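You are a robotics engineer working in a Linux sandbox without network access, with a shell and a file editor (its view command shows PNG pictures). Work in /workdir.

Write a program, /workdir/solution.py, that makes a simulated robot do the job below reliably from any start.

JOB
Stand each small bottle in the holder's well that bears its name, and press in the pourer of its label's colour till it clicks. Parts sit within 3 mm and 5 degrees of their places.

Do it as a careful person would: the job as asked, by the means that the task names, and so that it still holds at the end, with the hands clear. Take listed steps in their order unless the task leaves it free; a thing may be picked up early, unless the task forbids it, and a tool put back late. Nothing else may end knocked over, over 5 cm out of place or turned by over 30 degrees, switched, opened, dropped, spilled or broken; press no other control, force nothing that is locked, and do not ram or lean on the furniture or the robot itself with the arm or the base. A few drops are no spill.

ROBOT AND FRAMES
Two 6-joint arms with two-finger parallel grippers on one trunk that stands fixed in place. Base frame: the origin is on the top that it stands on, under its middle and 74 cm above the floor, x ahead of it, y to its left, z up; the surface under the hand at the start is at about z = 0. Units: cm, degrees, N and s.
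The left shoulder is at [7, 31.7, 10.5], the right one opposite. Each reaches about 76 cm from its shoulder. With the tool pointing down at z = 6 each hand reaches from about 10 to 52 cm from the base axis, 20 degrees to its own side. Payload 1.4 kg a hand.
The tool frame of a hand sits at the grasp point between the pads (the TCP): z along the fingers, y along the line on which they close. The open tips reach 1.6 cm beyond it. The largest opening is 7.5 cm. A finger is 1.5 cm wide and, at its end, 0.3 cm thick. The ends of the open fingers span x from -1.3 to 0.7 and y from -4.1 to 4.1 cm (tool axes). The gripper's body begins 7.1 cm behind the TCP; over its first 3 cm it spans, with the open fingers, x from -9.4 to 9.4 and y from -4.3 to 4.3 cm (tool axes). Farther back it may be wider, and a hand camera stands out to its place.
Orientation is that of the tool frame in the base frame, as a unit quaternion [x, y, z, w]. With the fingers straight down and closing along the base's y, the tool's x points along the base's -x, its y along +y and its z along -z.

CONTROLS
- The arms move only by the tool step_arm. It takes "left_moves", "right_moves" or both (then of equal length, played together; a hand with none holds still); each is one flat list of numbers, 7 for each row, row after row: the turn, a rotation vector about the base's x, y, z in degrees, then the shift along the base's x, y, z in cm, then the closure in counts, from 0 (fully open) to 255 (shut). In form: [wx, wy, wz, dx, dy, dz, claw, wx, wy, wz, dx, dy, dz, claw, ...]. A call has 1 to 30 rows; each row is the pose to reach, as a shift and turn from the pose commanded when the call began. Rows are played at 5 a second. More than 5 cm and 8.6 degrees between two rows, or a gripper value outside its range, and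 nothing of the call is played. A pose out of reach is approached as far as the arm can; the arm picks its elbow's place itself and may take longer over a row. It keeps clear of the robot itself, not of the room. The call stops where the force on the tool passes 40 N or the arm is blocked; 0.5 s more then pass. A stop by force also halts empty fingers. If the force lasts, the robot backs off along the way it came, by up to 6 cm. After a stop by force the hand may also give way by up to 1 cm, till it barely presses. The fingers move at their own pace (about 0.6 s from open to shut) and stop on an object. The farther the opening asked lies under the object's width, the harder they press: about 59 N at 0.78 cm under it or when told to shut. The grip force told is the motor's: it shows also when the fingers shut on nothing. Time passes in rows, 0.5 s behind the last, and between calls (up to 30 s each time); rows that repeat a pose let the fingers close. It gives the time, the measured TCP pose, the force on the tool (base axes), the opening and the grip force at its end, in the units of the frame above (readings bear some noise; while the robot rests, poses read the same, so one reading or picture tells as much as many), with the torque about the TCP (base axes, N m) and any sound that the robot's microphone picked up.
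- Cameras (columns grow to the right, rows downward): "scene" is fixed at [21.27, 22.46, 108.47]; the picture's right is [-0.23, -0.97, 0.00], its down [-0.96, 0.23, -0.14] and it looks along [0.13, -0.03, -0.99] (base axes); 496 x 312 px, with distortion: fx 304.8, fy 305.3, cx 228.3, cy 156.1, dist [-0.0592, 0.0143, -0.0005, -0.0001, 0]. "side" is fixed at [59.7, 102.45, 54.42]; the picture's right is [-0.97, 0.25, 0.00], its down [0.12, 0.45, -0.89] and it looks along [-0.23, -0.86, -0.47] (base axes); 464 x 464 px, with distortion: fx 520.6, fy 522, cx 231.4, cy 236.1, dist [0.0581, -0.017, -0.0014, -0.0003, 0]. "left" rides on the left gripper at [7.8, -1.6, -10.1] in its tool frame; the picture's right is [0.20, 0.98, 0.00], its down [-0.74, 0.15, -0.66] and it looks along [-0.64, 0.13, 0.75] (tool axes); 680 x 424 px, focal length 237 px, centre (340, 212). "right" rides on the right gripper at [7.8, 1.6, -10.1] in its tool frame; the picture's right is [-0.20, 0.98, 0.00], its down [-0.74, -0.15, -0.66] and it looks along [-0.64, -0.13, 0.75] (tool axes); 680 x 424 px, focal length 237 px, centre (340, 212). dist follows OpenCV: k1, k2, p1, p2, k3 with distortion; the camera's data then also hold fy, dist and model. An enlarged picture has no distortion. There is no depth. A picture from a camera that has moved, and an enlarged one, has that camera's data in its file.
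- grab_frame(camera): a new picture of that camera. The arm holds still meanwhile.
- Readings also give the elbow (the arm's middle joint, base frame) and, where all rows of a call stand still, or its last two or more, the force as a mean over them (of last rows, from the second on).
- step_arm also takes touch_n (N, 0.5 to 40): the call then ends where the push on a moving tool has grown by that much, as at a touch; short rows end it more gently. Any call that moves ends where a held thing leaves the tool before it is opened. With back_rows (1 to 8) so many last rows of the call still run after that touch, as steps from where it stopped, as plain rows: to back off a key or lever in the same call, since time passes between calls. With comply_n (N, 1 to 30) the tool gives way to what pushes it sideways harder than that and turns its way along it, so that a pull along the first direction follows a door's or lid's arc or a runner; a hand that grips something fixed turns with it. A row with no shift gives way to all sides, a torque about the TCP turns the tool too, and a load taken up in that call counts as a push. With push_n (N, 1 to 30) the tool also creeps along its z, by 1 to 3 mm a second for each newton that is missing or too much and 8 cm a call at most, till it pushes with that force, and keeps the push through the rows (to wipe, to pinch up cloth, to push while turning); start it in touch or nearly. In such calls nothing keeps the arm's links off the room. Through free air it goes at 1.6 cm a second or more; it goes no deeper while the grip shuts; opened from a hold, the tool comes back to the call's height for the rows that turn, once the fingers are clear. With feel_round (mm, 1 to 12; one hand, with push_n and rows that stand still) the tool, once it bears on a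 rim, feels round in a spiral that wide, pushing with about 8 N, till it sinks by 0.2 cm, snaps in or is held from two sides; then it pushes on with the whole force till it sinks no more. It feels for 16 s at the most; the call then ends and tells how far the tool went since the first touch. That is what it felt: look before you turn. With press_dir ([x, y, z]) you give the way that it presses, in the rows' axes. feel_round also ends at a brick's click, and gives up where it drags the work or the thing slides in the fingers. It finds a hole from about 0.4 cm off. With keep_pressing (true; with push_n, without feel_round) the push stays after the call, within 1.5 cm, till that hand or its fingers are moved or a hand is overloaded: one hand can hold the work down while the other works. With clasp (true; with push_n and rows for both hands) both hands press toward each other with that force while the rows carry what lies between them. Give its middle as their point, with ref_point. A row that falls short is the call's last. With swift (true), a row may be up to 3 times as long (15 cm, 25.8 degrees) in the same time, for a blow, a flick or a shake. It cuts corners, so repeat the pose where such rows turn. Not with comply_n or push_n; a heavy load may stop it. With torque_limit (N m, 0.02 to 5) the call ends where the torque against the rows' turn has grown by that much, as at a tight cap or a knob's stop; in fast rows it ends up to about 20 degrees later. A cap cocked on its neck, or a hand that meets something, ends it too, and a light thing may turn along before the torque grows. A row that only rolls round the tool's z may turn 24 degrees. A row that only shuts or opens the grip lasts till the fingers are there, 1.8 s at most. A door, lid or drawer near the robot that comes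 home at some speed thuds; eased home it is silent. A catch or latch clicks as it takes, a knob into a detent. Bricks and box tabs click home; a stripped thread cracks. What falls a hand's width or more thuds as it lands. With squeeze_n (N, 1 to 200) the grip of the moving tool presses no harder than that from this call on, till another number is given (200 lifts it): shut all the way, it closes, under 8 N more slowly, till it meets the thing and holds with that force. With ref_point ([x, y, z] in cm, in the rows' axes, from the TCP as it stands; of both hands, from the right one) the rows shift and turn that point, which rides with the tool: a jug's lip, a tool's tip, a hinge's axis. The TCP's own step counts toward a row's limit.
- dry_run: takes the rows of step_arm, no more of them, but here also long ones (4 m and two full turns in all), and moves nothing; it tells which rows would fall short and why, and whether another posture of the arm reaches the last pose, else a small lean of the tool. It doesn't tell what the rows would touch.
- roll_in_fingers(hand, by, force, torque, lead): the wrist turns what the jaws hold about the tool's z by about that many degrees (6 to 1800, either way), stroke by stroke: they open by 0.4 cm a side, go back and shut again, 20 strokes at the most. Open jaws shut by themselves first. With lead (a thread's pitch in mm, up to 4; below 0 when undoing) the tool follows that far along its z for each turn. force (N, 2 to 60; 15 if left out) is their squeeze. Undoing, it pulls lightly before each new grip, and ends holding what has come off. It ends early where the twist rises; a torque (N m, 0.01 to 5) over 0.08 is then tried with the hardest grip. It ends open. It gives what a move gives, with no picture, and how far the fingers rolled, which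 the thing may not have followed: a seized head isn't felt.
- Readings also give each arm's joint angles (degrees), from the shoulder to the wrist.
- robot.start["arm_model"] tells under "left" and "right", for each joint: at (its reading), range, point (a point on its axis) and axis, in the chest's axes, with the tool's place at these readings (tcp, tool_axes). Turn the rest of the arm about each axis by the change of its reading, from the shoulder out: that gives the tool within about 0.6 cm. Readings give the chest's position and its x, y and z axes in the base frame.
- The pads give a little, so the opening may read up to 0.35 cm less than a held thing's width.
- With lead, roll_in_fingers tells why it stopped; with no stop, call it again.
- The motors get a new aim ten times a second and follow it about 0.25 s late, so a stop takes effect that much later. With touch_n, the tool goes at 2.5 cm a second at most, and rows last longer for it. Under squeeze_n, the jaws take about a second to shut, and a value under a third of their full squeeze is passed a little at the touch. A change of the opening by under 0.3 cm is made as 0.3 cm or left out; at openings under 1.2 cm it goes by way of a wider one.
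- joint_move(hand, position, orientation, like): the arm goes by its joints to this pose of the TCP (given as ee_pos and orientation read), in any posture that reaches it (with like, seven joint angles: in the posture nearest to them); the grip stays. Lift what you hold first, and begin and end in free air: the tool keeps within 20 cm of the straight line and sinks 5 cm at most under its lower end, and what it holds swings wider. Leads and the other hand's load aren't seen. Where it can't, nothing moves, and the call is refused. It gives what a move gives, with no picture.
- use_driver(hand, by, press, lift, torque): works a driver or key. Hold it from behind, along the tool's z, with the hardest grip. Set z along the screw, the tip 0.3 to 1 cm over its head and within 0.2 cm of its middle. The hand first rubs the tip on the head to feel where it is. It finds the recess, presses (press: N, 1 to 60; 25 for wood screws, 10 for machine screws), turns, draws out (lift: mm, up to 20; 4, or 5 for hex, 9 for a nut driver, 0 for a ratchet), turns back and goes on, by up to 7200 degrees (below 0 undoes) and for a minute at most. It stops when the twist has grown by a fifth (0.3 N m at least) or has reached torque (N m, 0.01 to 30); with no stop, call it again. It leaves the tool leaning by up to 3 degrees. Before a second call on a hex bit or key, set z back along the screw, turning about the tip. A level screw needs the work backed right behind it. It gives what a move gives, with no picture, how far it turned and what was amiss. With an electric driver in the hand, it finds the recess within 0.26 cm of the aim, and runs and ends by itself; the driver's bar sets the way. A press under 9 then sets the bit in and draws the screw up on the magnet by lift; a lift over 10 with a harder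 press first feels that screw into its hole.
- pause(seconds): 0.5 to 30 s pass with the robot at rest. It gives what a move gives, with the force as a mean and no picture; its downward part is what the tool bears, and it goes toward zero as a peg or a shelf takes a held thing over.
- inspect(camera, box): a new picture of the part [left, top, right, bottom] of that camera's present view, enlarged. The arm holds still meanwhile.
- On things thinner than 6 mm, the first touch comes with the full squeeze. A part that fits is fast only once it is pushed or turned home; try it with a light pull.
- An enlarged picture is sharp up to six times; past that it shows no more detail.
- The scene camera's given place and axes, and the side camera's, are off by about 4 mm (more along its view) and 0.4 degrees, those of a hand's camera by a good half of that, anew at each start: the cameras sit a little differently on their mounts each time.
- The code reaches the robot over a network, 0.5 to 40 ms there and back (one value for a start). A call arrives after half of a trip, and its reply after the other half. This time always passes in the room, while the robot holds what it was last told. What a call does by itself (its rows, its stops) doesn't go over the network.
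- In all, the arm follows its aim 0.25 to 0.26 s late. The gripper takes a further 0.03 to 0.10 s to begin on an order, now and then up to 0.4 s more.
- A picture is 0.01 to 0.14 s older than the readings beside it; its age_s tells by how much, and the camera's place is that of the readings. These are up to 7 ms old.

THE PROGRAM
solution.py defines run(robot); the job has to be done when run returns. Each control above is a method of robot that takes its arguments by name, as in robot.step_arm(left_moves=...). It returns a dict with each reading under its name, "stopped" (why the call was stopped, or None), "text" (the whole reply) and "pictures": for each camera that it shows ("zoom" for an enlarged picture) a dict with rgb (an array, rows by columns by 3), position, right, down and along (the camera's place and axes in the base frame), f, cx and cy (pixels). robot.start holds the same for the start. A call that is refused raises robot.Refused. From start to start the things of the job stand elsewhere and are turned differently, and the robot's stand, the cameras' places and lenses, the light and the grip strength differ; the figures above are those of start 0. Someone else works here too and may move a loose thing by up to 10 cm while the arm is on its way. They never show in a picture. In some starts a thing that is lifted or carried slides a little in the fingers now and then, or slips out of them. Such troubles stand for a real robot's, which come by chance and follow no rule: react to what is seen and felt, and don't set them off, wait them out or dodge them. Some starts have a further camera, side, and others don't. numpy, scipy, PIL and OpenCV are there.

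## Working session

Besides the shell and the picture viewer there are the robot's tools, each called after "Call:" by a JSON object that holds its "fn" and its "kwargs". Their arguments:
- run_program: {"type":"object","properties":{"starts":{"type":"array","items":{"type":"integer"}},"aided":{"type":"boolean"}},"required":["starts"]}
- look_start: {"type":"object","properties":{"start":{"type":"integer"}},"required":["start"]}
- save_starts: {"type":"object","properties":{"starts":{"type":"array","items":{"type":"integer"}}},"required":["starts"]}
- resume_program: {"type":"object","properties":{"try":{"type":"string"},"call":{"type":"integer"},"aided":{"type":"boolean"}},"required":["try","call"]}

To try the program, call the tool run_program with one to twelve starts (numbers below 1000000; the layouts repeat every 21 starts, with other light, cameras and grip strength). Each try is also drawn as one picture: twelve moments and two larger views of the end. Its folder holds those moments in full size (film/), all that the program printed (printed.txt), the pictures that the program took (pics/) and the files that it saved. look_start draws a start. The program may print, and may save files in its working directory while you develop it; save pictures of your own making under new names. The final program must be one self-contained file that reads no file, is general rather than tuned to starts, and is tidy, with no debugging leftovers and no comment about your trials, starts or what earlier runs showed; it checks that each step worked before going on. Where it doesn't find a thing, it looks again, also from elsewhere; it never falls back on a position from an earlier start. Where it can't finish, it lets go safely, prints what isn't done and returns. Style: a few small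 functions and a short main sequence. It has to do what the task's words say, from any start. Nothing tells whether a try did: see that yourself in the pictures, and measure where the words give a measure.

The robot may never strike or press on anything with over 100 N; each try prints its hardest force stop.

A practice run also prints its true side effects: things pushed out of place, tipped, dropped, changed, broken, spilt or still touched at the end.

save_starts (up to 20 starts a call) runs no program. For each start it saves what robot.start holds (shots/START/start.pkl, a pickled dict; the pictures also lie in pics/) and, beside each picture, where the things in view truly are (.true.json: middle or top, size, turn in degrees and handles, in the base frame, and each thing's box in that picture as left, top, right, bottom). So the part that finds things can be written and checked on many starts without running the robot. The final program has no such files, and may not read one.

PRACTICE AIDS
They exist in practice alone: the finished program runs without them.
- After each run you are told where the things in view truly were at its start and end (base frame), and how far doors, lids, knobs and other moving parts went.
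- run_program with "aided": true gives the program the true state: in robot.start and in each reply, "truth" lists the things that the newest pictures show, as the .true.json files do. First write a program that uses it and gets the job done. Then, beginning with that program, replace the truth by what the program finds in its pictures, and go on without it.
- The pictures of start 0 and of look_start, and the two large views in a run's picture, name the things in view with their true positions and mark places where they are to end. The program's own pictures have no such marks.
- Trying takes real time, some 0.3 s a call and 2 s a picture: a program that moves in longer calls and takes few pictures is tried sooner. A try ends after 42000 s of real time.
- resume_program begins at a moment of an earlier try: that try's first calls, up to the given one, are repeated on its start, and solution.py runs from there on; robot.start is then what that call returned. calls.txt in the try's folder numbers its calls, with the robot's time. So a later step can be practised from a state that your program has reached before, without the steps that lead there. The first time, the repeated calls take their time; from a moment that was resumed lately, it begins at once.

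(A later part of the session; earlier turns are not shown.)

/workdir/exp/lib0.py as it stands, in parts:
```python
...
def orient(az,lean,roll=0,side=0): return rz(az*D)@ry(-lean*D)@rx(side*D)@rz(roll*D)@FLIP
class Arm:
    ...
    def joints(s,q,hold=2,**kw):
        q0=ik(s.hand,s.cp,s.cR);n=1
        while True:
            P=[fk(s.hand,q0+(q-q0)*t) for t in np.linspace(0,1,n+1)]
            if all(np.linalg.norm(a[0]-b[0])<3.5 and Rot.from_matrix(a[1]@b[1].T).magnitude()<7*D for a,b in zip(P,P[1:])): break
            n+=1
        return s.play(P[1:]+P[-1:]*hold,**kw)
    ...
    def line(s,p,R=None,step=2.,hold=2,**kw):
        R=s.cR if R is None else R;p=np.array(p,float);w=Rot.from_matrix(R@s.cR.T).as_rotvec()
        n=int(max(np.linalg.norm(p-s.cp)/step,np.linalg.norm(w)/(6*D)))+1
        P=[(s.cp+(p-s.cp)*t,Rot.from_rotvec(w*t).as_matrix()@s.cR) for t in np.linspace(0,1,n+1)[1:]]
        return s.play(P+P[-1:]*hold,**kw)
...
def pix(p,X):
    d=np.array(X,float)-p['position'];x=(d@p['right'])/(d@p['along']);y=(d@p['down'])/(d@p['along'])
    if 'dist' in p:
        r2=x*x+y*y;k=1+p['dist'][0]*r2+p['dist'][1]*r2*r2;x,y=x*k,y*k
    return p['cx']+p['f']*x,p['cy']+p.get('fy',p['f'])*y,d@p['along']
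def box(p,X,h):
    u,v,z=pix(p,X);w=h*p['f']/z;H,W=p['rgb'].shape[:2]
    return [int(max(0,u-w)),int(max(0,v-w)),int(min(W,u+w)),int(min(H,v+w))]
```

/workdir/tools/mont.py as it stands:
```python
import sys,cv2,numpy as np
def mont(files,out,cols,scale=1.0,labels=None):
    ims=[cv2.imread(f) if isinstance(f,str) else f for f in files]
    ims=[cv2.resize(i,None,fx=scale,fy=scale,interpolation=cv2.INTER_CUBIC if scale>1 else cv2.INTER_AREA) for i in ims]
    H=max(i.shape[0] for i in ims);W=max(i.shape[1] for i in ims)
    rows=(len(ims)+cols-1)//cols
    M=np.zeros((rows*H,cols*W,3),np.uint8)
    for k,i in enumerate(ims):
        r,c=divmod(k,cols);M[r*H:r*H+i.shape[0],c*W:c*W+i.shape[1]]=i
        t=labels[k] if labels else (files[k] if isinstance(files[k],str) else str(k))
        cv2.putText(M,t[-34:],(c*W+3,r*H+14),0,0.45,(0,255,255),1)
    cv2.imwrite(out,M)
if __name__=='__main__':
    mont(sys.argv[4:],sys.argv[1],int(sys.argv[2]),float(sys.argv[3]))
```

Call:
{"fn": "run_program", "kwargs": {"starts": [15]}}

```text
start 15: the program ran to its end; ended at 73 s after 54 calls; force stops 0; side effects: none; picture: runs/005_start15/film.png
truly, at the start (base frame, cm): spiced rum bottle middle [31.5, 5.8, 5.9], turned 54.0 degrees; peach syrup bottle middle [17.0, -13.3, 5.9], turned 1.0 degrees; basil syrup bottle middle [42.4, -36.7, 5.9], turned 92.0 degrees; cacao syrup bottle middle [52.5, -46.7, 5.9], turned -160.0 degrees; blue pourer middle [51.0, -14.9, 1.5], turned -99.0 degrees; orange pourer middle [14.5, 1.7, 1.5], turned -179.0 degrees; green pourer middle [15.5, -21.9, 1.5], turned 44.0 degrees; red pourer middle [38.1, -1.1, 1.5], turned -162.0 degrees; pourer block middle [31.1, -25.5, 1.4], turned -45.0 degrees; leaflet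 middle [57.2, 3.2, 13.3], turned -43.0 degrees
truly, at the end (base frame, cm): spiced rum bottle middle [31.5, 5.8, 5.9], turned 54.0 degrees; peach syrup bottle middle [17.0, -13.3, 5.9], turned 1.0 degrees; basil syrup bottle middle [42.4, -36.7, 5.9], turned 92.0 degrees; cacao syrup bottle middle [52.5, -46.7, 5.9], turned -160.0 degrees; blue pourer middle [51.0, -14.9, 1.5], turned -99.0 degrees; orange pourer middle [14.5, 1.7, 1.5], turned -179.0 degrees; green pourer middle [15.5, -21.9, 1.5], turned 44.0 degrees; red pourer middle [38.1, -1.1, 1.5], turned -162.0 degrees; leaflet middle [57.2, 3.2, 13.3], turned -43.0 degrees; pourer block middle [31.1, -25.5, 1.4], turned -45.0 degrees
ok q [ 26.    3.1  -9.  -23.9  -2.4  33.9] cmd-read [ 0.36 -0.84  0.5   0.29 -0.78  0.58] fk err [ 0.    0.01 -0.03] F [1.52 0.59 1.45]
look q [ 16.    2.9  -8.5 -23.9   1.5 -35.6] cmd-read [-0.32 -0.89  0.27  0.18  0.66 -0.66] fk err [-0.04  0.02  0.02] F [1.37 0.96 0.87]
look q [ 20.6   3.4 -11.1 -22.8   0.2  -1.5] cmd-read [ 0.4   0.82 -0.71  0.39 -0.7   0.63] fk err [ 0.01  0.01 -0.  ] F [-2.05 -1.36 -1.9 ]
look q [ 30.   -3.7   1.6 -26.5  -4.7  80.2] cmd-read [ 0.26 -0.9   0.6  -0.7  -0.41  0.89] fk err [ 0.02  0.01 -0.03] F [1.98 0.89 1.63]
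look q [ 12.6  -4.3   2.1 -26.8   3.2 -82.4] cmd-read [-0.63 -0.71  0.5  -0.54  0.81 -0.63] fk err [0.01 0.01 0.02] F [1.61 0.89 1.46]
look q [ 20.6   3.6 -11.1 -22.8   0.1  -1.5] cmd-read [ 0.4   0.62 -0.71  0.39 -0.6   0.63] fk err [ 0.02 -0.01 -0.02] F [-1.79 -0.96 -2.09]
look q [ 19.3  -4.7  -5.2 -10.7   0.3   0.5] cmd-read [-0.39 -0.43  0.01  1.02  0.07  0.52] fk err [-0.   -0.01  0.  ] F [1.12 0.82 1.36]
look q [ 35.2  -3.   -3.5 -13.5   2.7   8.2] cmd-read [-0.1   0.38  0.85 -0.95  0.67  1.12] fk err [ 0.01  0.03 -0.01] F [-0.41 -0.45  0.85]
look q [  1.8  -0.3  -4.4 -14.4  -1.8  -5.7] cmd-read [-0.14  1.15 -1.65 -0.28 -0.47 -0.57] fk err [-0.01  0.   -0.02] F [-1.75 -0.36 -1.79]
look q [ 23.7 -16.2  17.4 -45.2  -2.3  -3.5] cmd-read [ 0.02 -0.66  0.99 -1.27 -0.33  0.87] fk err [-0.01  0.03 -0.04] F [1.35 0.19 1.25]
look q [ 24.4 -28.   34.1 -65.2  -3.7  -3. ] cmd-read [-0.04 -0.87  1.21 -1.17 -0.07  0.82] fk err [0.02 0.02 0.06] F [1.33 0.11 1.  ]
look q [  7.3   0.7   0.4 -23.9  35.   13.3] cmd-read [-0.21  0.97 -1.19  0.54  0.74  0.49] fk err [-0.01  0.02 -0.04] F [-2.17  0.56 -1.75]
look q [ 38.3   3.7  -3.5 -19.2 -36.5 -19.7] cmd-read [ 0.27  1.   -0.91  0.4  -1.22 -0.71] fk err [0.01 0.02 0.02] F [-1.48 -1.95 -1.91]
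look q [  0.7   3.4  -1.2 -19.6  37.2 -37.6] cmd-read [-0.13 -0.76  0.67 -0.4   0.79 -0.96] fk err [ 0.02  0.01 -0.01] F [ 1.97 -0.35  1.31]
look q [ 44.6   5.6  -4.2 -15.5 -38.2  30.9] cmd-read [ 0.25  0.89 -0.84  0.36 -1.27  0.97] fk err [-0.03 -0.    0.01] F [-1.21 -2.13 -1.62]
look q [ 20.9   6.5  -8.1 -10.5  -0.7   0.2] cmd-read [-0.21  0.57 -0.66  0.19  0.56 -0.88] fk err [-0.02 -0.04 -0.03] F [-2.09 -0.86 -2.01]
look q [ 21.1   5.5 -11.  -21.8  -0.7  -0.5] cmd-read [-0.1  -1.28 -0.81 -0.61  0.2  -0.37] fk err [ 0.02  0.04 -0.04] F [ 0.25  0.18 -1.02]
park q [-60.1 -19.4   9.5 -39.1  -0.2   0.4] cmd-read [ 0.1 -0.6  0.5 -0.9  0.2 -0.4] fk err [-0.03 -0.01 -0.04] F [ 0.64 -1.06  1.66]
```

```bash
cd /workdir; ls runs/005_start15 ; head -4 runs/005_start15/printed.txt; python3 - <<'E'
import pickle,sys,cv2,glob
sys.path.insert(0,'tools')
from mont import mont
log,pics=pickle.load(open(glob.glob('runs/005_start15/**/e2.pkl',recursive=True)[0],'rb'))
b=lambda p:p['rgb'][...,::-1].copy()
mont([b(e['pics'][c]) for c in('side','scene') for e in log[:3]],'v/a.png',3,1)
mont([b(log[i]['pics']['right']) for i in (3,7,10,14)],'v/b.png',2,1)
E
```

```text
calls.txt
e2.pkl
film
film.png
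pics
printed.txt
solution.py
[  0.5  25.9 -16.5  -8.2   0.6  -0.9] [  0.56  25.92 -16.53  -8.25   0.59  -0.9 ] [ 39.78 -29.46  12.24] [ 39.81 -29.43  12.23]
shape q [   0.3  -10.5   28.7 -106.9   -0.2   -0.6] cmd-read [-0.3  -0.81  0.89 -1.38  0.2   0.6 ] fk err [ 0.    0.03 -0.02] F [2.19 0.31 1.25]
shape q [   8.3   -9.4   37.  -118.3   -8.3   89. ] cmd-read [ 0.22  0.57  0.73 -0.6  -0.22  1.  ] fk err [-0.01 -0.06 -0.01] F [-0.37 -0.5   1.44]
shape q [  -8.2   -9.3   37.2 -118.4    7.9  -89. ] cmd-read [-0.32  0.47  0.53 -0.5   0.62 -1.  ] fk err [ 0.01 -0.02  0.03] F [-0.31  0.51  0.46]
```

View /workdir/v/a.png

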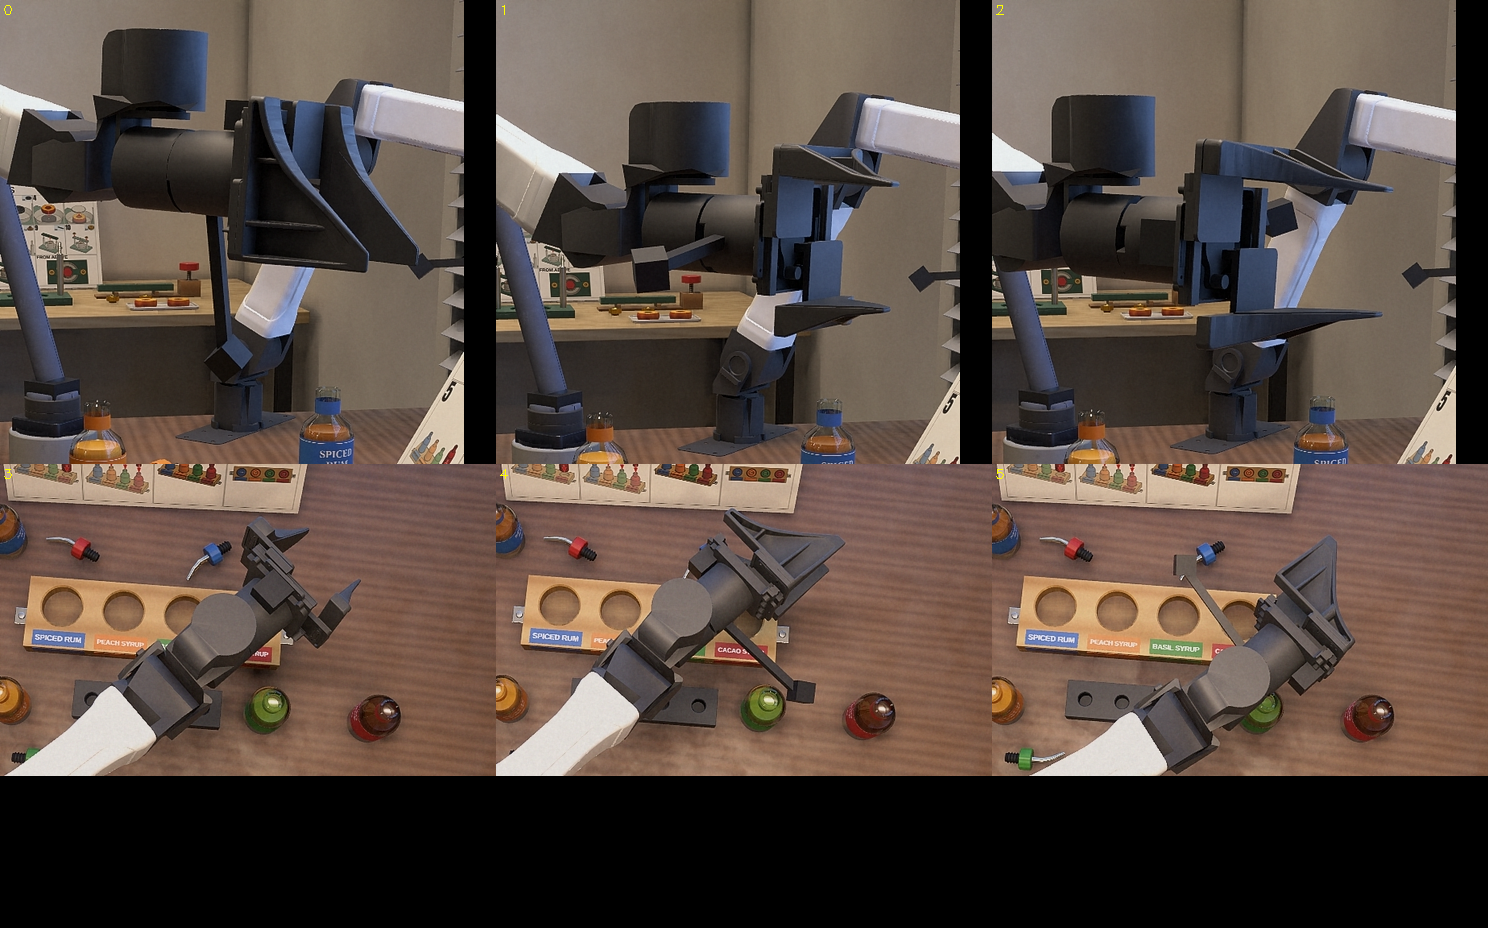

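View /workdir/v/b.png

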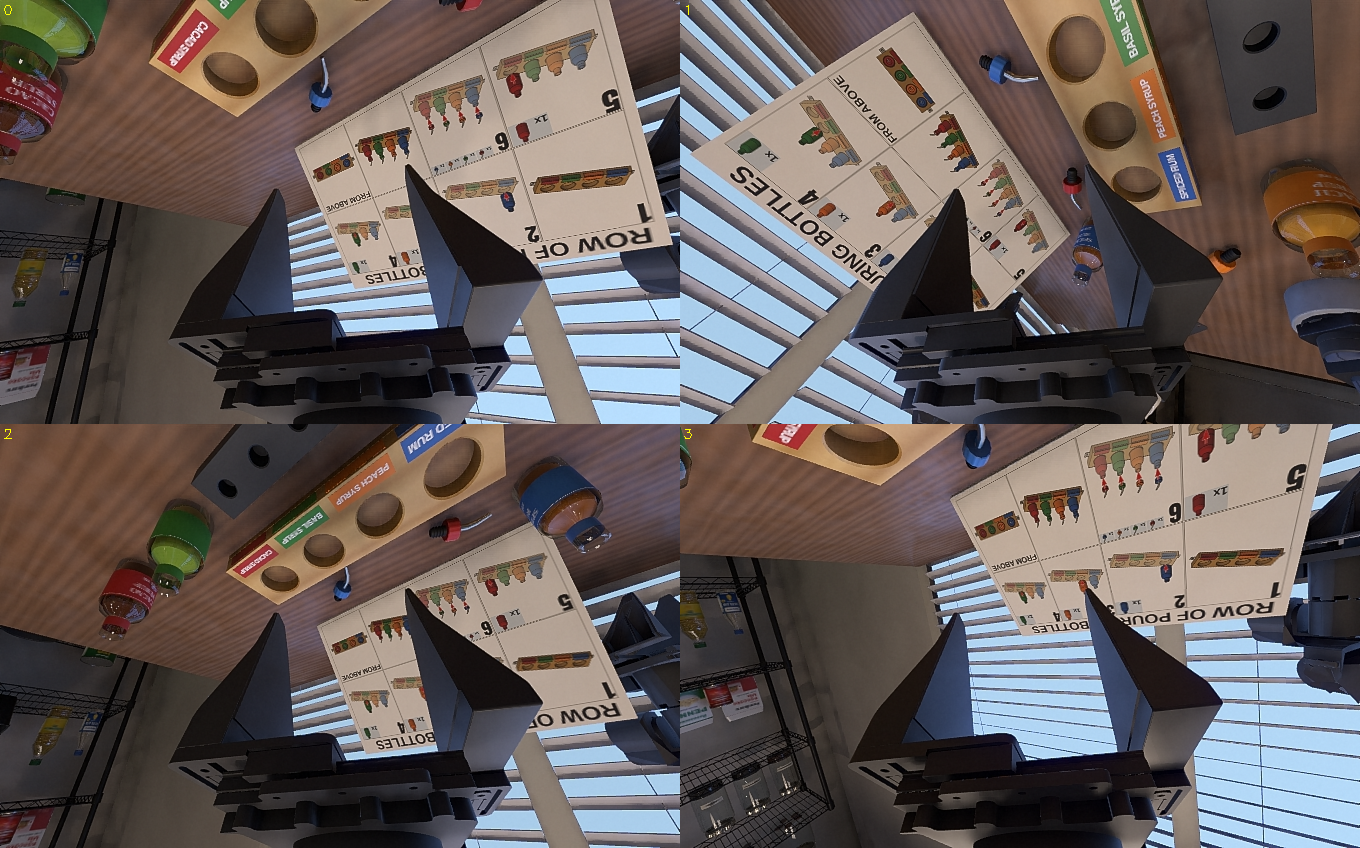

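```bash
cd /workdir; python3 - <<'E'
import pickle,sys,cv2,glob
sys.path.insert(0,'tools');sys.path.insert(0,'exp')
from mont import mont
from lib0 import *
log,pics=pickle.load(open('runs/005_start15/e2.pkl','rb'))
out=[]
for i,c,plane in((0,'side',('y',-4.5)),(2,'side',('x',0)),(1,'scene',('y',4.5)),(0,'scene',('x',-4.4))):
    e=log[i];p=e['pics'][c];im=cv2.resize(p['rgb'][...,::-1],None,fx=1.8,fy=1.8,interpolation=cv2.INTER_CUBIC);im=(255*(im/255)**.6).astype(np.uint8)
    def P(a,z):
        X=[a,plane[1],z] if plane[0]=='y' else [plane[1],a,z]
        u,v,_=pix(p,e['p']+e['R']@X);return int(u*1.8),int(v*1.8)
    for a in range(-14,13,2):
        for z in range(-22,5,2): cv2.circle(im,P(a,z),2 if a and z else 3,(0,255,0) if a%10 and z%10 else (0,0,255),-1)
    out.append(im)
mont([out[0][:750],out[1][:750],out[2],out[3]],'v/a.png',2,1)
E
```

```text
(no output)
```

View /workdir/v/a.png

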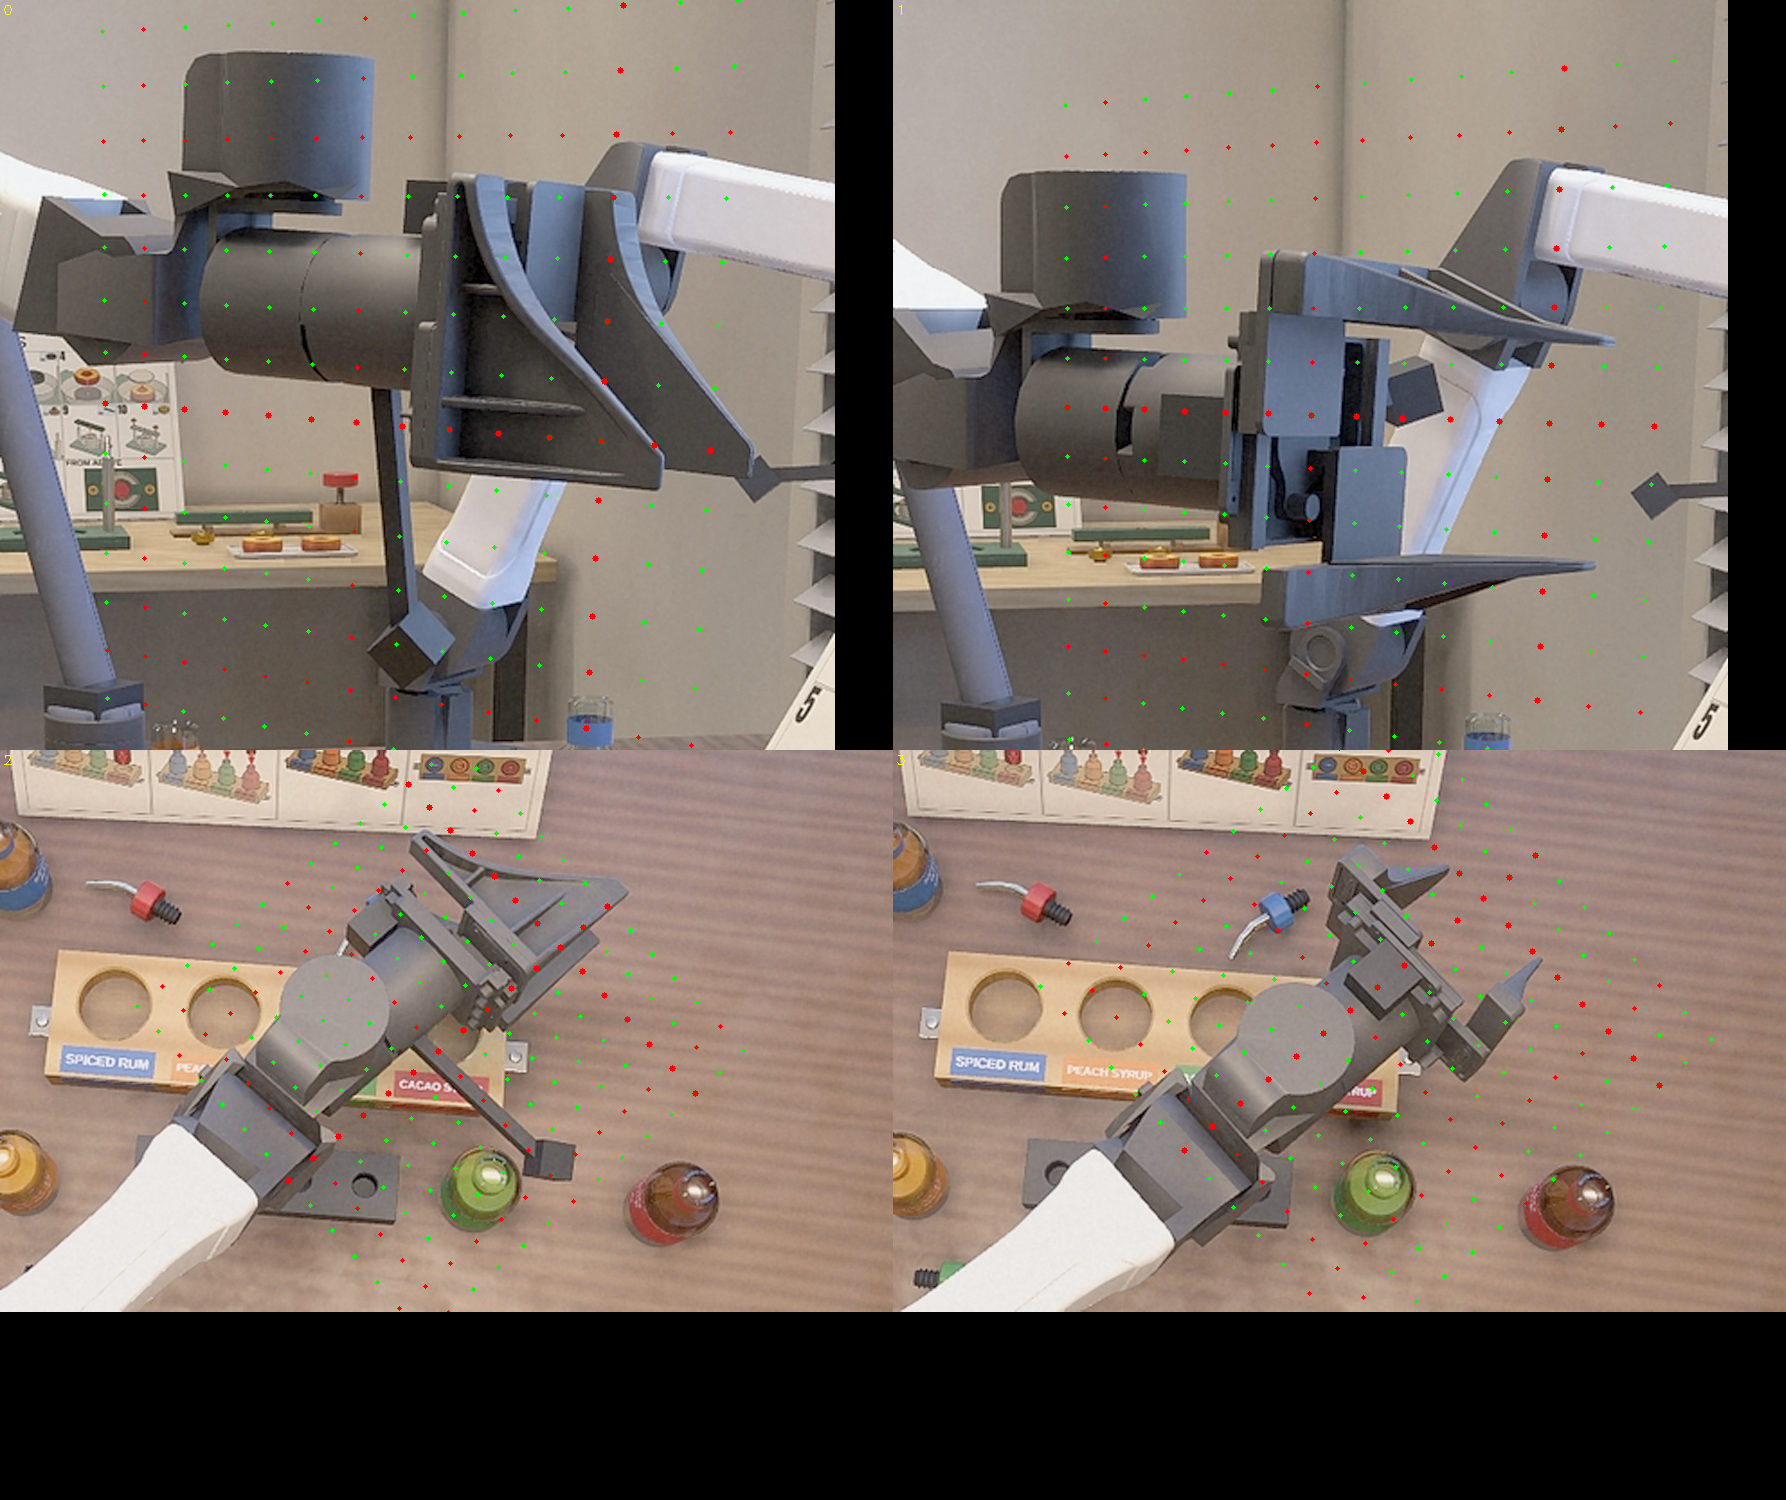

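```bash
cd /workdir
python3 - <<'E'
import pickle,sys,cv2,glob
sys.path.insert(0,'tools');sys.path.insert(0,'exp')
from mont import mont
from lib0 import *
log,pics=pickle.load(open('runs/005_start15/e2.pkl','rb'))
def rect(p,o,ex,ey,xr,yr,s):
    xs=np.arange(xr[0],xr[1],1/s);ys=np.arange(yr[1],yr[0],-1/s)
    X=np.array(o)+xs[None,:,None]*np.array(ex)+ys[:,None,None]*np.array(ey)
    u,v,_=pix(p,X);im=cv2.remap(p['rgb'][...,::-1].copy(),(u-.5).astype('f'),(v-.5).astype('f'),cv2.INTER_CUBIC)
    for x in range(int(xr[0]),int(xr[1])+1):
        for y in range(int(yr[0]),int(yr[1])+1): cv2.circle(im,(int((x-xr[0])*s),int((yr[1]-y)*s)),1 if x%5 or y%5 else 3,(255,255,0),-1)
    return im
ex=np.array([1,-1,0])/2**.5;ey=np.array([1,1,0])/2**.5
a=rect(pics[0],[39.3,-17.3,3.6],ex,ey,(-21,21),(-7,7),40)
b=rect(pics[4],[39.3,-17.3,3.6],ex,ey,(-21,21),(-7,7),40)
mont([a,b],'v/a.png',1,1)
E
```

```text
(no output)
```

View /workdir/v/a.png

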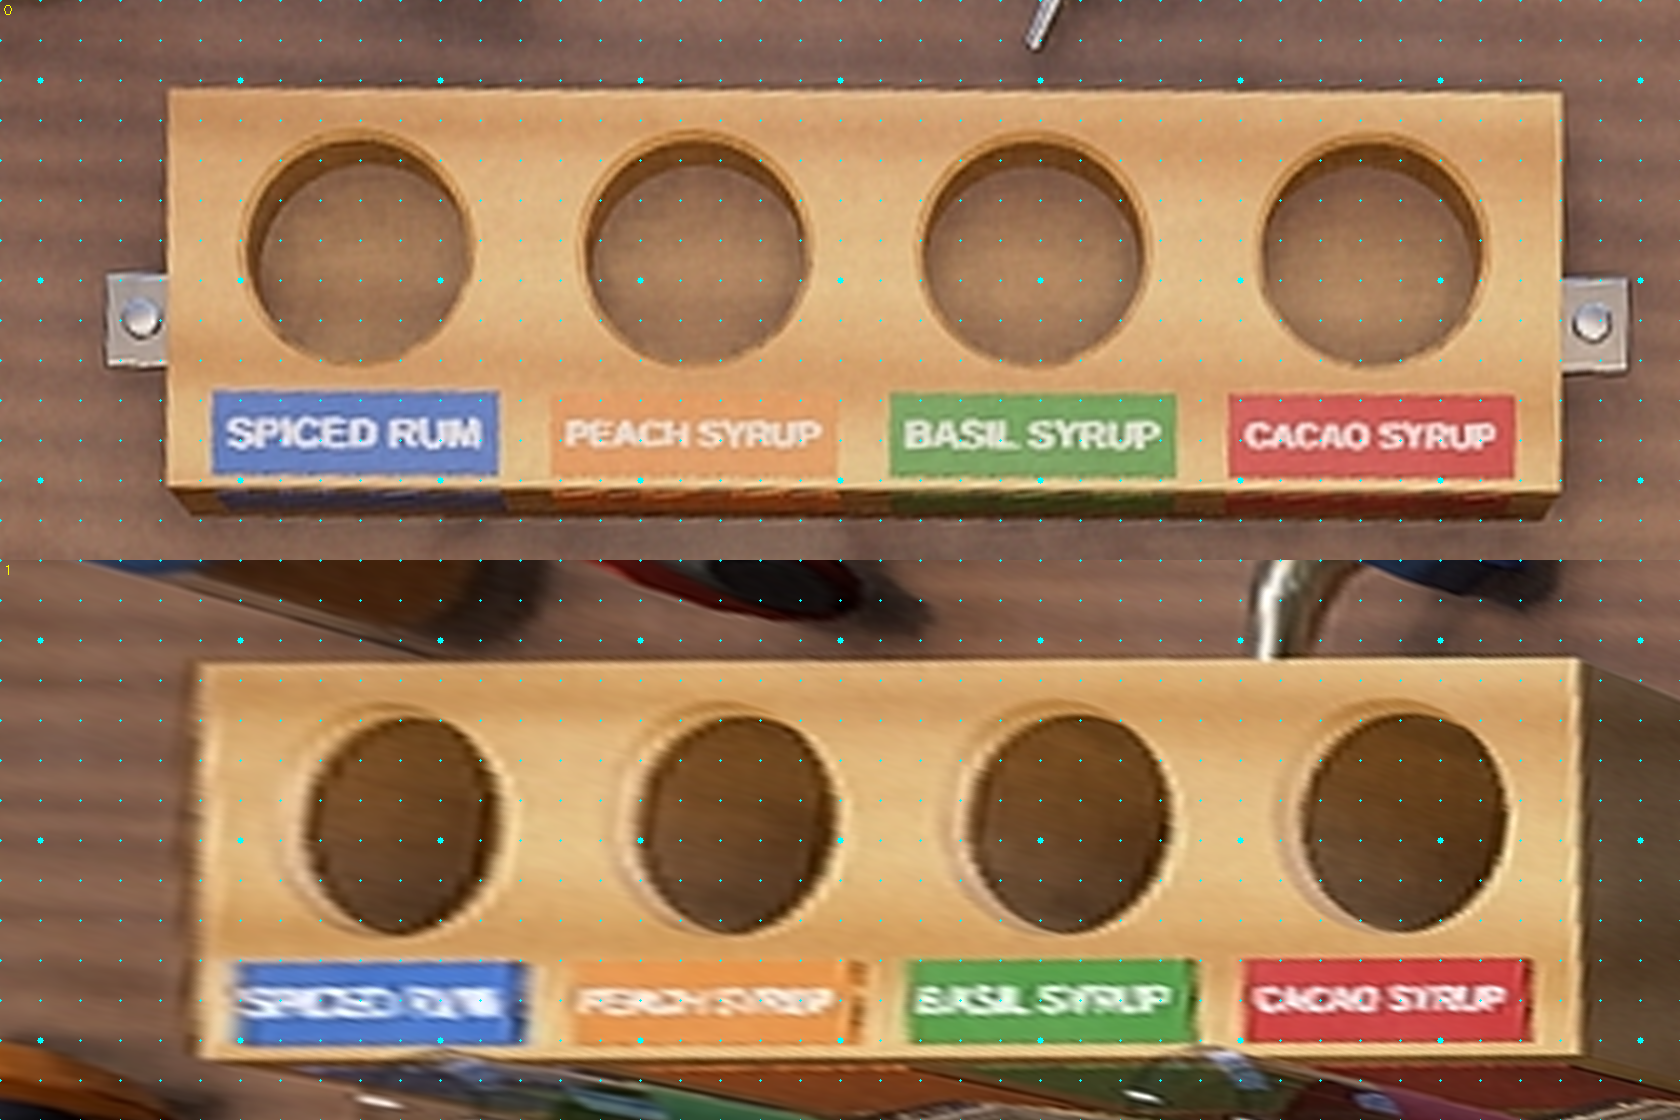

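```bash
cd /workdir; cat > tools/util.py <<'E'
import pickle,sys,cv2,glob,json
sys.path.insert(0,'/workdir/tools');sys.path.insert(0,'/workdir/exp')
from mont import mont
import numpy as np
np.set_printoptions(precision=2,suppress=True,linewidth=170)
def loadpic(f):
    p=json.load(open(f[:-4]+'.json'));p={k:(np.array(v) if isinstance(v,list) else v) for k,v in p.items()}
    p['rgb']=cv2.imread(f)[...,::-1].copy();return p
def pix(p,X):
    d=np.array(X,float)-p['position'];x=(d@p['right'])/(d@p['along']);y=(d@p['down'])/(d@p['along'])
    if 'dist' in p:
        r2=x*x+y*y;k=1+p['dist'][0]*r2+p['dist'][1]*r2*r2;x,y=x*k,y*k
    return p['cx']+p['f']*x,p['cy']+p.get('fy',p['f'])*y,d@p['along']
def rect(p,o,ex,ey,xr,yr,s):
    xs=np.arange(xr[0],xr[1],1/s);ys=np.arange(yr[1],yr[0],-1/s)
    X=np.array(o)+xs[None,:,None]*np.array(ex)+ys[:,None,None]*np.array(ey)
    u,v,_=pix(p,X);im=cv2.remap(p['rgb'][...,::-1].copy(),(u-.5).astype('f'),(v-.5).astype('f'),cv2.INTER_CUBIC)
    im=(255*(im/255)**.7).astype(np.uint8)
    for x in range(int(xr[0]),int(xr[1])+1):
        for y in range(int(yr[0]),int(yr[1])+1): cv2.circle(im,(int((x-xr[0])*s),int((yr[1]-y)*s)),1 if x%5 or y%5 else 3,(255,255,0),-1)
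    return im
E
cat > exp/e3.py <<'E'
def run(robot):
    A=Arm(robot,'right');out={}
    ps,pc=robot.start['pictures']['side'],robot.start['pictures']['scene']
    A.line([42,-29,22],orient(0,25))
    A.joints(np.array([-60,-20,10,-40,0,0.]))
    for t in robot.start['truth']:
        if 'leaf' in t['name']: continue
        for c in ('side','scene'):
            try: out[t['name'],c]=(t,robot.inspect(camera=c,box=box(robot.start['pictures'][c],t['centre'],7 if 'bottle' in t['name'] else 4.5 if 'block' not in t['name'] else 11))['pictures']['zoom'])
            except robot.Refused as e: print(e)
    pickle.dump(out,open('e3.pkl','wb'))
E
cat exp/lib0.py exp/e3.py > solution.py
```

```text
(no output)
```

Call:
{"fn": "run_program", "kwargs": {"starts": [15], "aided": true}}

```text
start 15: the program ran to its end; ended at 6 s after 20 calls; force stops 0; side effects: none; picture: runs/006_start15/film.png
truly, at the start (base frame, cm): spiced rum bottle middle [31.5, 5.8, 5.9], turned 54.0 degrees; peach syrup bottle middle [17.0, -13.3, 5.9], turned 1.0 degrees; basil syrup bottle middle [42.4, -36.7, 5.9], turned 92.0 degrees; cacao syrup bottle middle [52.5, -46.7, 5.9], turned -160.0 degrees; blue pourer middle [51.0, -14.9, 1.5], turned -99.0 degrees; orange pourer middle [14.5, 1.7, 1.5], turned -179.0 degrees; green pourer middle [15.5, -21.9, 1.5], turned 44.0 degrees; red pourer middle [38.1, -1.1, 1.5], turned -162.0 degrees; pourer block middle [31.1, -25.5, 1.4], turned -45.0 degrees; leaflet middle [57.2, 3.2, 13.3], turned -43.0 degrees
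truly, at the end (base frame, cm): spiced rum bottle middle [31.5, 5.8, 5.9], turned 54.0 degrees; peach syrup bottle middle [17.0, -13.3, 5.9], turned 1.0 degrees; basil syrup bottle middle [42.4, -36.7, 5.9], turned 92.0 degrees; cacao syrup bottle middle [52.5, -46.7, 5.9], turned -160.0 degrees; blue pourer middle [51.0, -14.9, 1.5], turned -99.0 degrees; orange pourer middle [14.5, 1.7, 1.5], turned -179.0 degrees; green pourer middle [15.5, -21.9, 1.5], turned 44.0 degrees; red pourer middle [38.1, -1.1, 1.5], turned -162.0 degrees; leaflet middle [57.2, 3.2, 13.3], turned -43.0 degrees; pourer block middle [31.1, -25.5, 1.4], turned -45.0 degrees
```

```bash
cd /workdir; python3 - <<'E'
from tools.util import *
o=pickle.load(open(glob.glob('runs/*/e3.pkl')[-1],'rb'))
ims=[]
for n in ('basil syrup bottle','cacao syrup bottle'):
    t,p=o[n,'side'];c=np.array(t['centre']);c[2]=0;d=c-p['position'];print(np.degrees(np.arctan2(d[2]+6,np.hypot(*d[:2]))),p['f']/np.linalg.norm(d));d[2]=0;d/=np.linalg.norm(d)
    ims.append(rect(p,c,[d[1],-d[0],0],[0,0,1],(-4,4),(-2,14),60))
ps=[]
for n in ('red pourer','blue pourer'):
    t,p=o[n,'scene'];a=np.radians(t['yaw']);print(t)
    ps.append(rect(p,t['centre'],[np.cos(a),np.sin(a),0],[-np.sin(a),np.cos(a),0],(-5,5),(-3,3),80))
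cv2.imwrite('v/a.png',np.hstack(ims+[np.vstack(ps)]))
E
```

```text
-20.70911848040528 31.92338233263479
-24.74218673263635 31.226537601035364
{'name': 'red pourer', 'centre': [38.1, -1.1, 1.5], 'size': [3.1, 3.0, 8.0], 'yaw': -162.0, 'tilt': 90, 'foot_top_z': [-0.3, 3.2]}
{'name': 'blue pourer', 'centre': [51.0, -14.9, 1.5], 'size': [3.1, 3.0, 8.0], 'yaw': -99.0, 'tilt': 90, 'foot_top_z': [-0.3, 3.2]}
```

View /workdir/v/a.png

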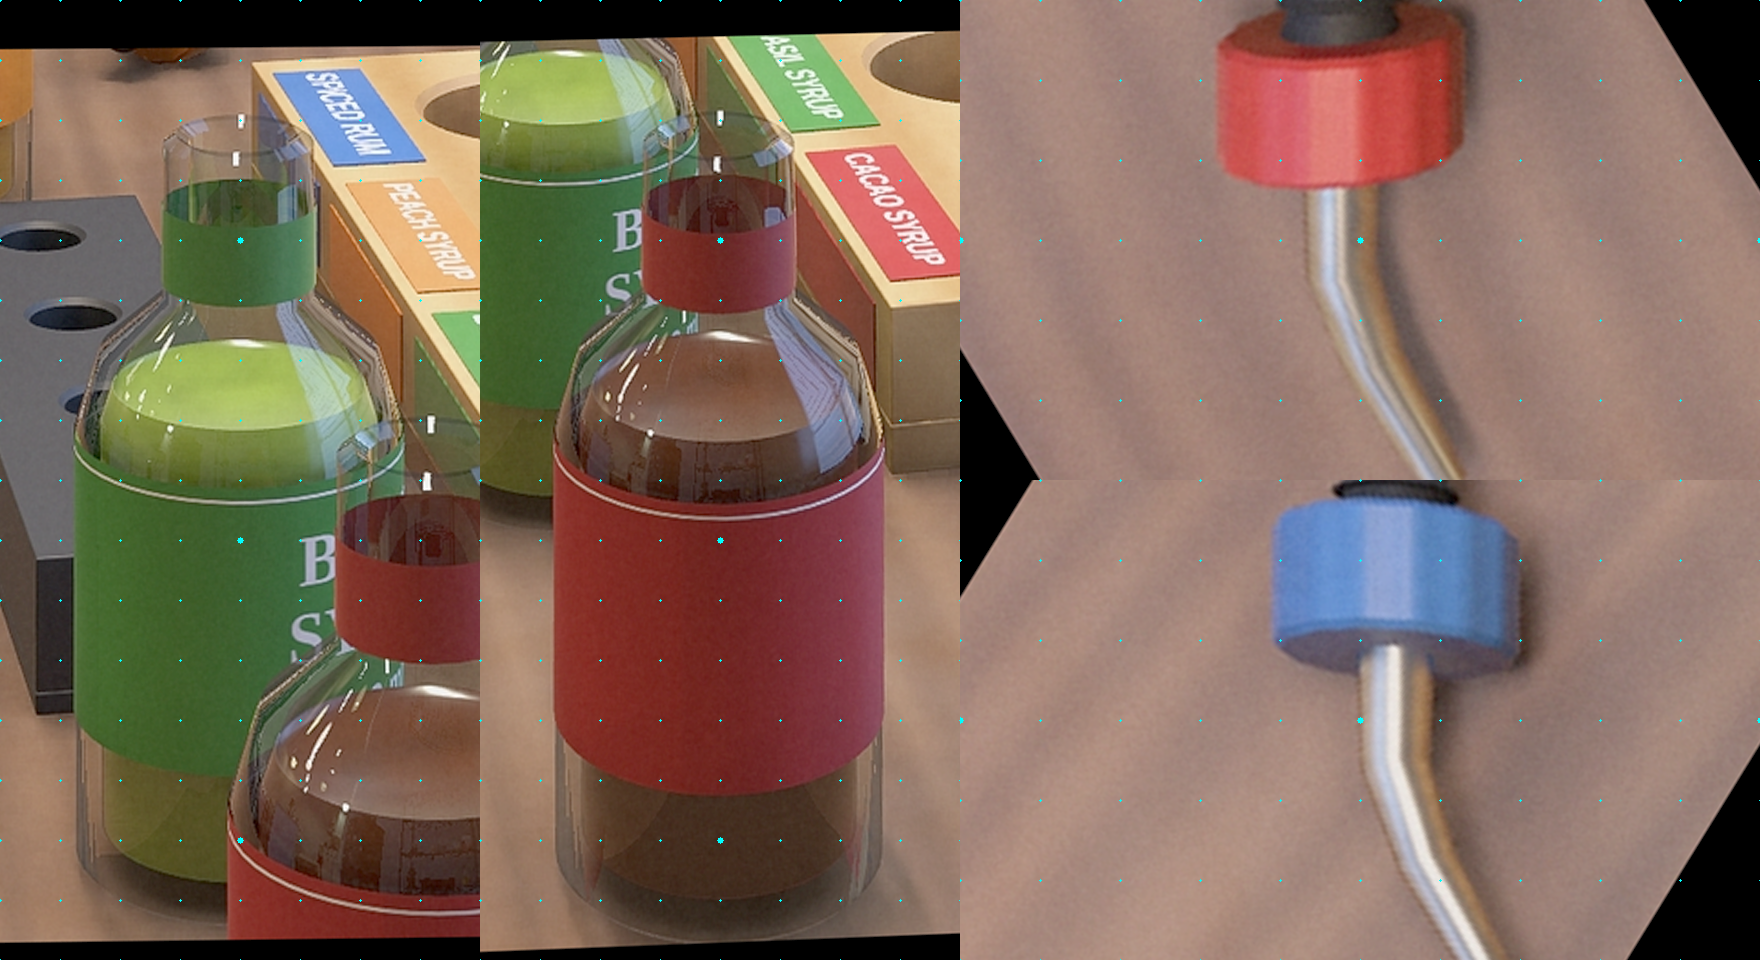

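```bash
cd /workdir; python3 - <<'E'
from tools.util import *
import collections
S=collections.defaultdict(list)
def hsv(c): 
    h=cv2.cvtColor(np.float32([[c]])/255,cv2.COLOR_RGB2HSV)[0,0];return [h[0] if h[0]<300 else h[0]-360,h[1],h[2]]
for s in range(40):
  for cam in ('scene','side'):
    try: p=loadpic(f'shots/{s}/pics/000_{cam}.png');T=json.load(open(f'shots/{s}/pics/000_{cam}.true.json'))['things']
    except: continue
    H=cv2.cvtColor(np.float32(p['rgb'])/255,cv2.COLOR_RGB2HSV);H[...,0][H[...,0]>300]-=360
    for t in T:
        if 'pourer' in t['name'] and 'block' not in t['name'] or ('bottle' in t['name'] and cam=='side'):
            l,tp,r,b=t['box'];h=H[max(tp,0):b,max(l,0):r].reshape(-1,3)
            if len(h)<30: continue
            k=np.argsort(-h[:,1]*h[:,2]**.5)[:max(6,len(h)//10)];S[t['name'],cam].append(np.median(h[k],0))
    if cam=='scene':
        b=[t for t in T if 'block' in t['name']]
        if not b: continue
        c=np.array(b[0]['centre']);sg=np.sign(c[1]);ey=np.array([1,-sg,0])/2**.5;ex=np.array([ey[1],-ey[0],0])
        for n,X in (('wood',c+ey*16+[0,0,2.5]-ex*10*-sg),('table',c+ey*20-[0,0,1.4]+ex*sg*20),('table2',c-ey*8-[0,0,1.4]-ex*sg*20)):
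            u,v,_=pix(p,X)
            if 0<v<311: S[n,cam].append(H[int(v),int(u)])
for k in sorted(S):
    a=np.array(S[k]);print(k,len(a),*[np.percentile(a[:,i],[5,20,50,80,95]) for i in range(3)])
E
```

```text
Traceback (most recent call last):
  File "<stdin>", line 13, in <module>
KeyError: 'box'
```

```bash
cd /workdir; python3 - <<'E'
from tools.util import *
import collections
S=collections.defaultdict(list)
for s in range(40):
  for cam in ('scene','side'):
    try: p=loadpic(f'shots/{s}/pics/000_{cam}.png');T=json.load(open(f'shots/{s}/pics/000_{cam}.true.json'))['things']
    except: continue
    H=cv2.cvtColor(np.float32(p['rgb'])/255,cv2.COLOR_RGB2HSV);H[...,0][H[...,0]>300]-=360
    for t in T:
        if 'box' not in t: continue
        if 'pourer' in t['name'] and 'block' not in t['name'] or ('bottle' in t['name'] and cam=='side'):
            l,tp,r,b=t['box'];h=H[max(tp,0):b,max(l,0):r].reshape(-1,3)
            if len(h)<30: continue
            k=np.argsort(-h[:,1]*h[:,2]**.5)[:max(6,len(h)//10)];S[t['name'],cam].append(np.median(h[k],0))
    if cam=='scene':
        b=[t for t in T if 'block' in t['name']]
        if not b: continue
        c=np.array(b[0]['centre']);sg=np.sign(c[1]);ey=np.array([1,-sg,0])/2**.5;ex=np.array([ey[1],-ey[0],0])
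        for n,X in (('wood',c+ey*15.5+[0,0,2.5]+ex*8.4*sg),('table',c+ey*20-[0,0,1.4]+ex*sg*20),('table2',c-ey*8-[0,0,1.4]-ex*sg*20)):
            u,v,_=pix(p,X)
            if 0<v<311: S[n,cam].append(H[int(v),int(u)])
for k in sorted(S):
    a=np.array(S[k]);print(k,len(a),*[np.percentile(a[:,i],[5,20,50,80,95]) for i in range(3)])
E
```

```text
('basil syrup bottle', 'side') 36 [  4.79  76.15  95.76 101.54 106.9 ] [0.55 0.6  0.64 0.69 0.78] [0.25 0.27 0.32 0.41 0.47]
('blue pourer', 'scene') 35 [163.65 220.19 221.08 222.2  223.05] [0.48 0.5  0.53 0.59 0.62] [0.53 0.57 0.68 0.74 0.82]
('blue pourer', 'side') 36 [ 23.31  32.73 219.89 221.26 222.83] [0.43 0.5  0.57 0.64 0.66] [0.35 0.43 0.56 0.64 0.69]
('cacao syrup bottle', 'side') 35 [-0.63  2.42  3.85  4.3   5.91] [0.72 0.76 0.82 0.84 0.86] [0.3  0.33 0.36 0.45 0.49]
('green pourer', 'scene') 34 [ 24.48  99.22 106.1  113.19 121.94] [0.36 0.4  0.44 0.48 0.52] [0.35 0.43 0.51 0.6  0.65]
('green pourer', 'side') 32 [ 15.81  26.24  75.71 108.22 112.94] [0.4  0.46 0.54 0.6  0.72] [0.23 0.31 0.45 0.71 0.78]
('orange pourer', 'scene') 36 [20.64 22.25 23.71 24.72 25.63] [0.46 0.61 0.66 0.7  0.73] [0.7  0.77 0.82 0.87 0.94]
('orange pourer', 'side') 34 [20.   21.61 23.81 24.65 25.61] [0.57 0.64 0.75 0.78 0.83] [0.43 0.6  0.7  0.79 0.85]
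('peach syrup bottle', 'side') 36 [23.42 23.72 24.31 24.95 25.56] [0.8  0.84 0.89 0.91 0.93] [0.44 0.46 0.54 0.6  0.64]
('red pourer', 'scene') 35 [-3.52 -1.54  0.84  1.93  3.1 ] [0.53 0.59 0.64 0.67 0.69] [0.5  0.56 0.6  0.69 0.77]
('red pourer', 'side') 35 [-4.5  -0.68  1.31  6.16 25.09] [0.44 0.58 0.65 0.73 0.82] [0.29 0.33 0.49 0.6  0.68]
('spiced rum bottle', 'side') 36 [ 24.43 217.94 220.53 221.82 222.48] [0.67 0.69 0.72 0.76 0.78] [0.35 0.39 0.43 0.52 0.62]
('table', 'scene') 36 [ 7.15 11.67 16.24 20.93 22.1 ] [0.21 0.26 0.3  0.35 0.41] [0.34 0.42 0.46 0.55 0.59]
('table2', 'scene') 36 [-0.13 20.   22.68 24.78 26.18] [0.13 0.21 0.33 0.37 0.42] [0.31 0.5  0.57 0.64 0.73]
('wood', 'scene') 36 [26.62 28.15 30.35 32.93 34.02] [0.33 0.35 0.42 0.47 0.51] [0.51 0.71 0.76 0.85 0.94]
```

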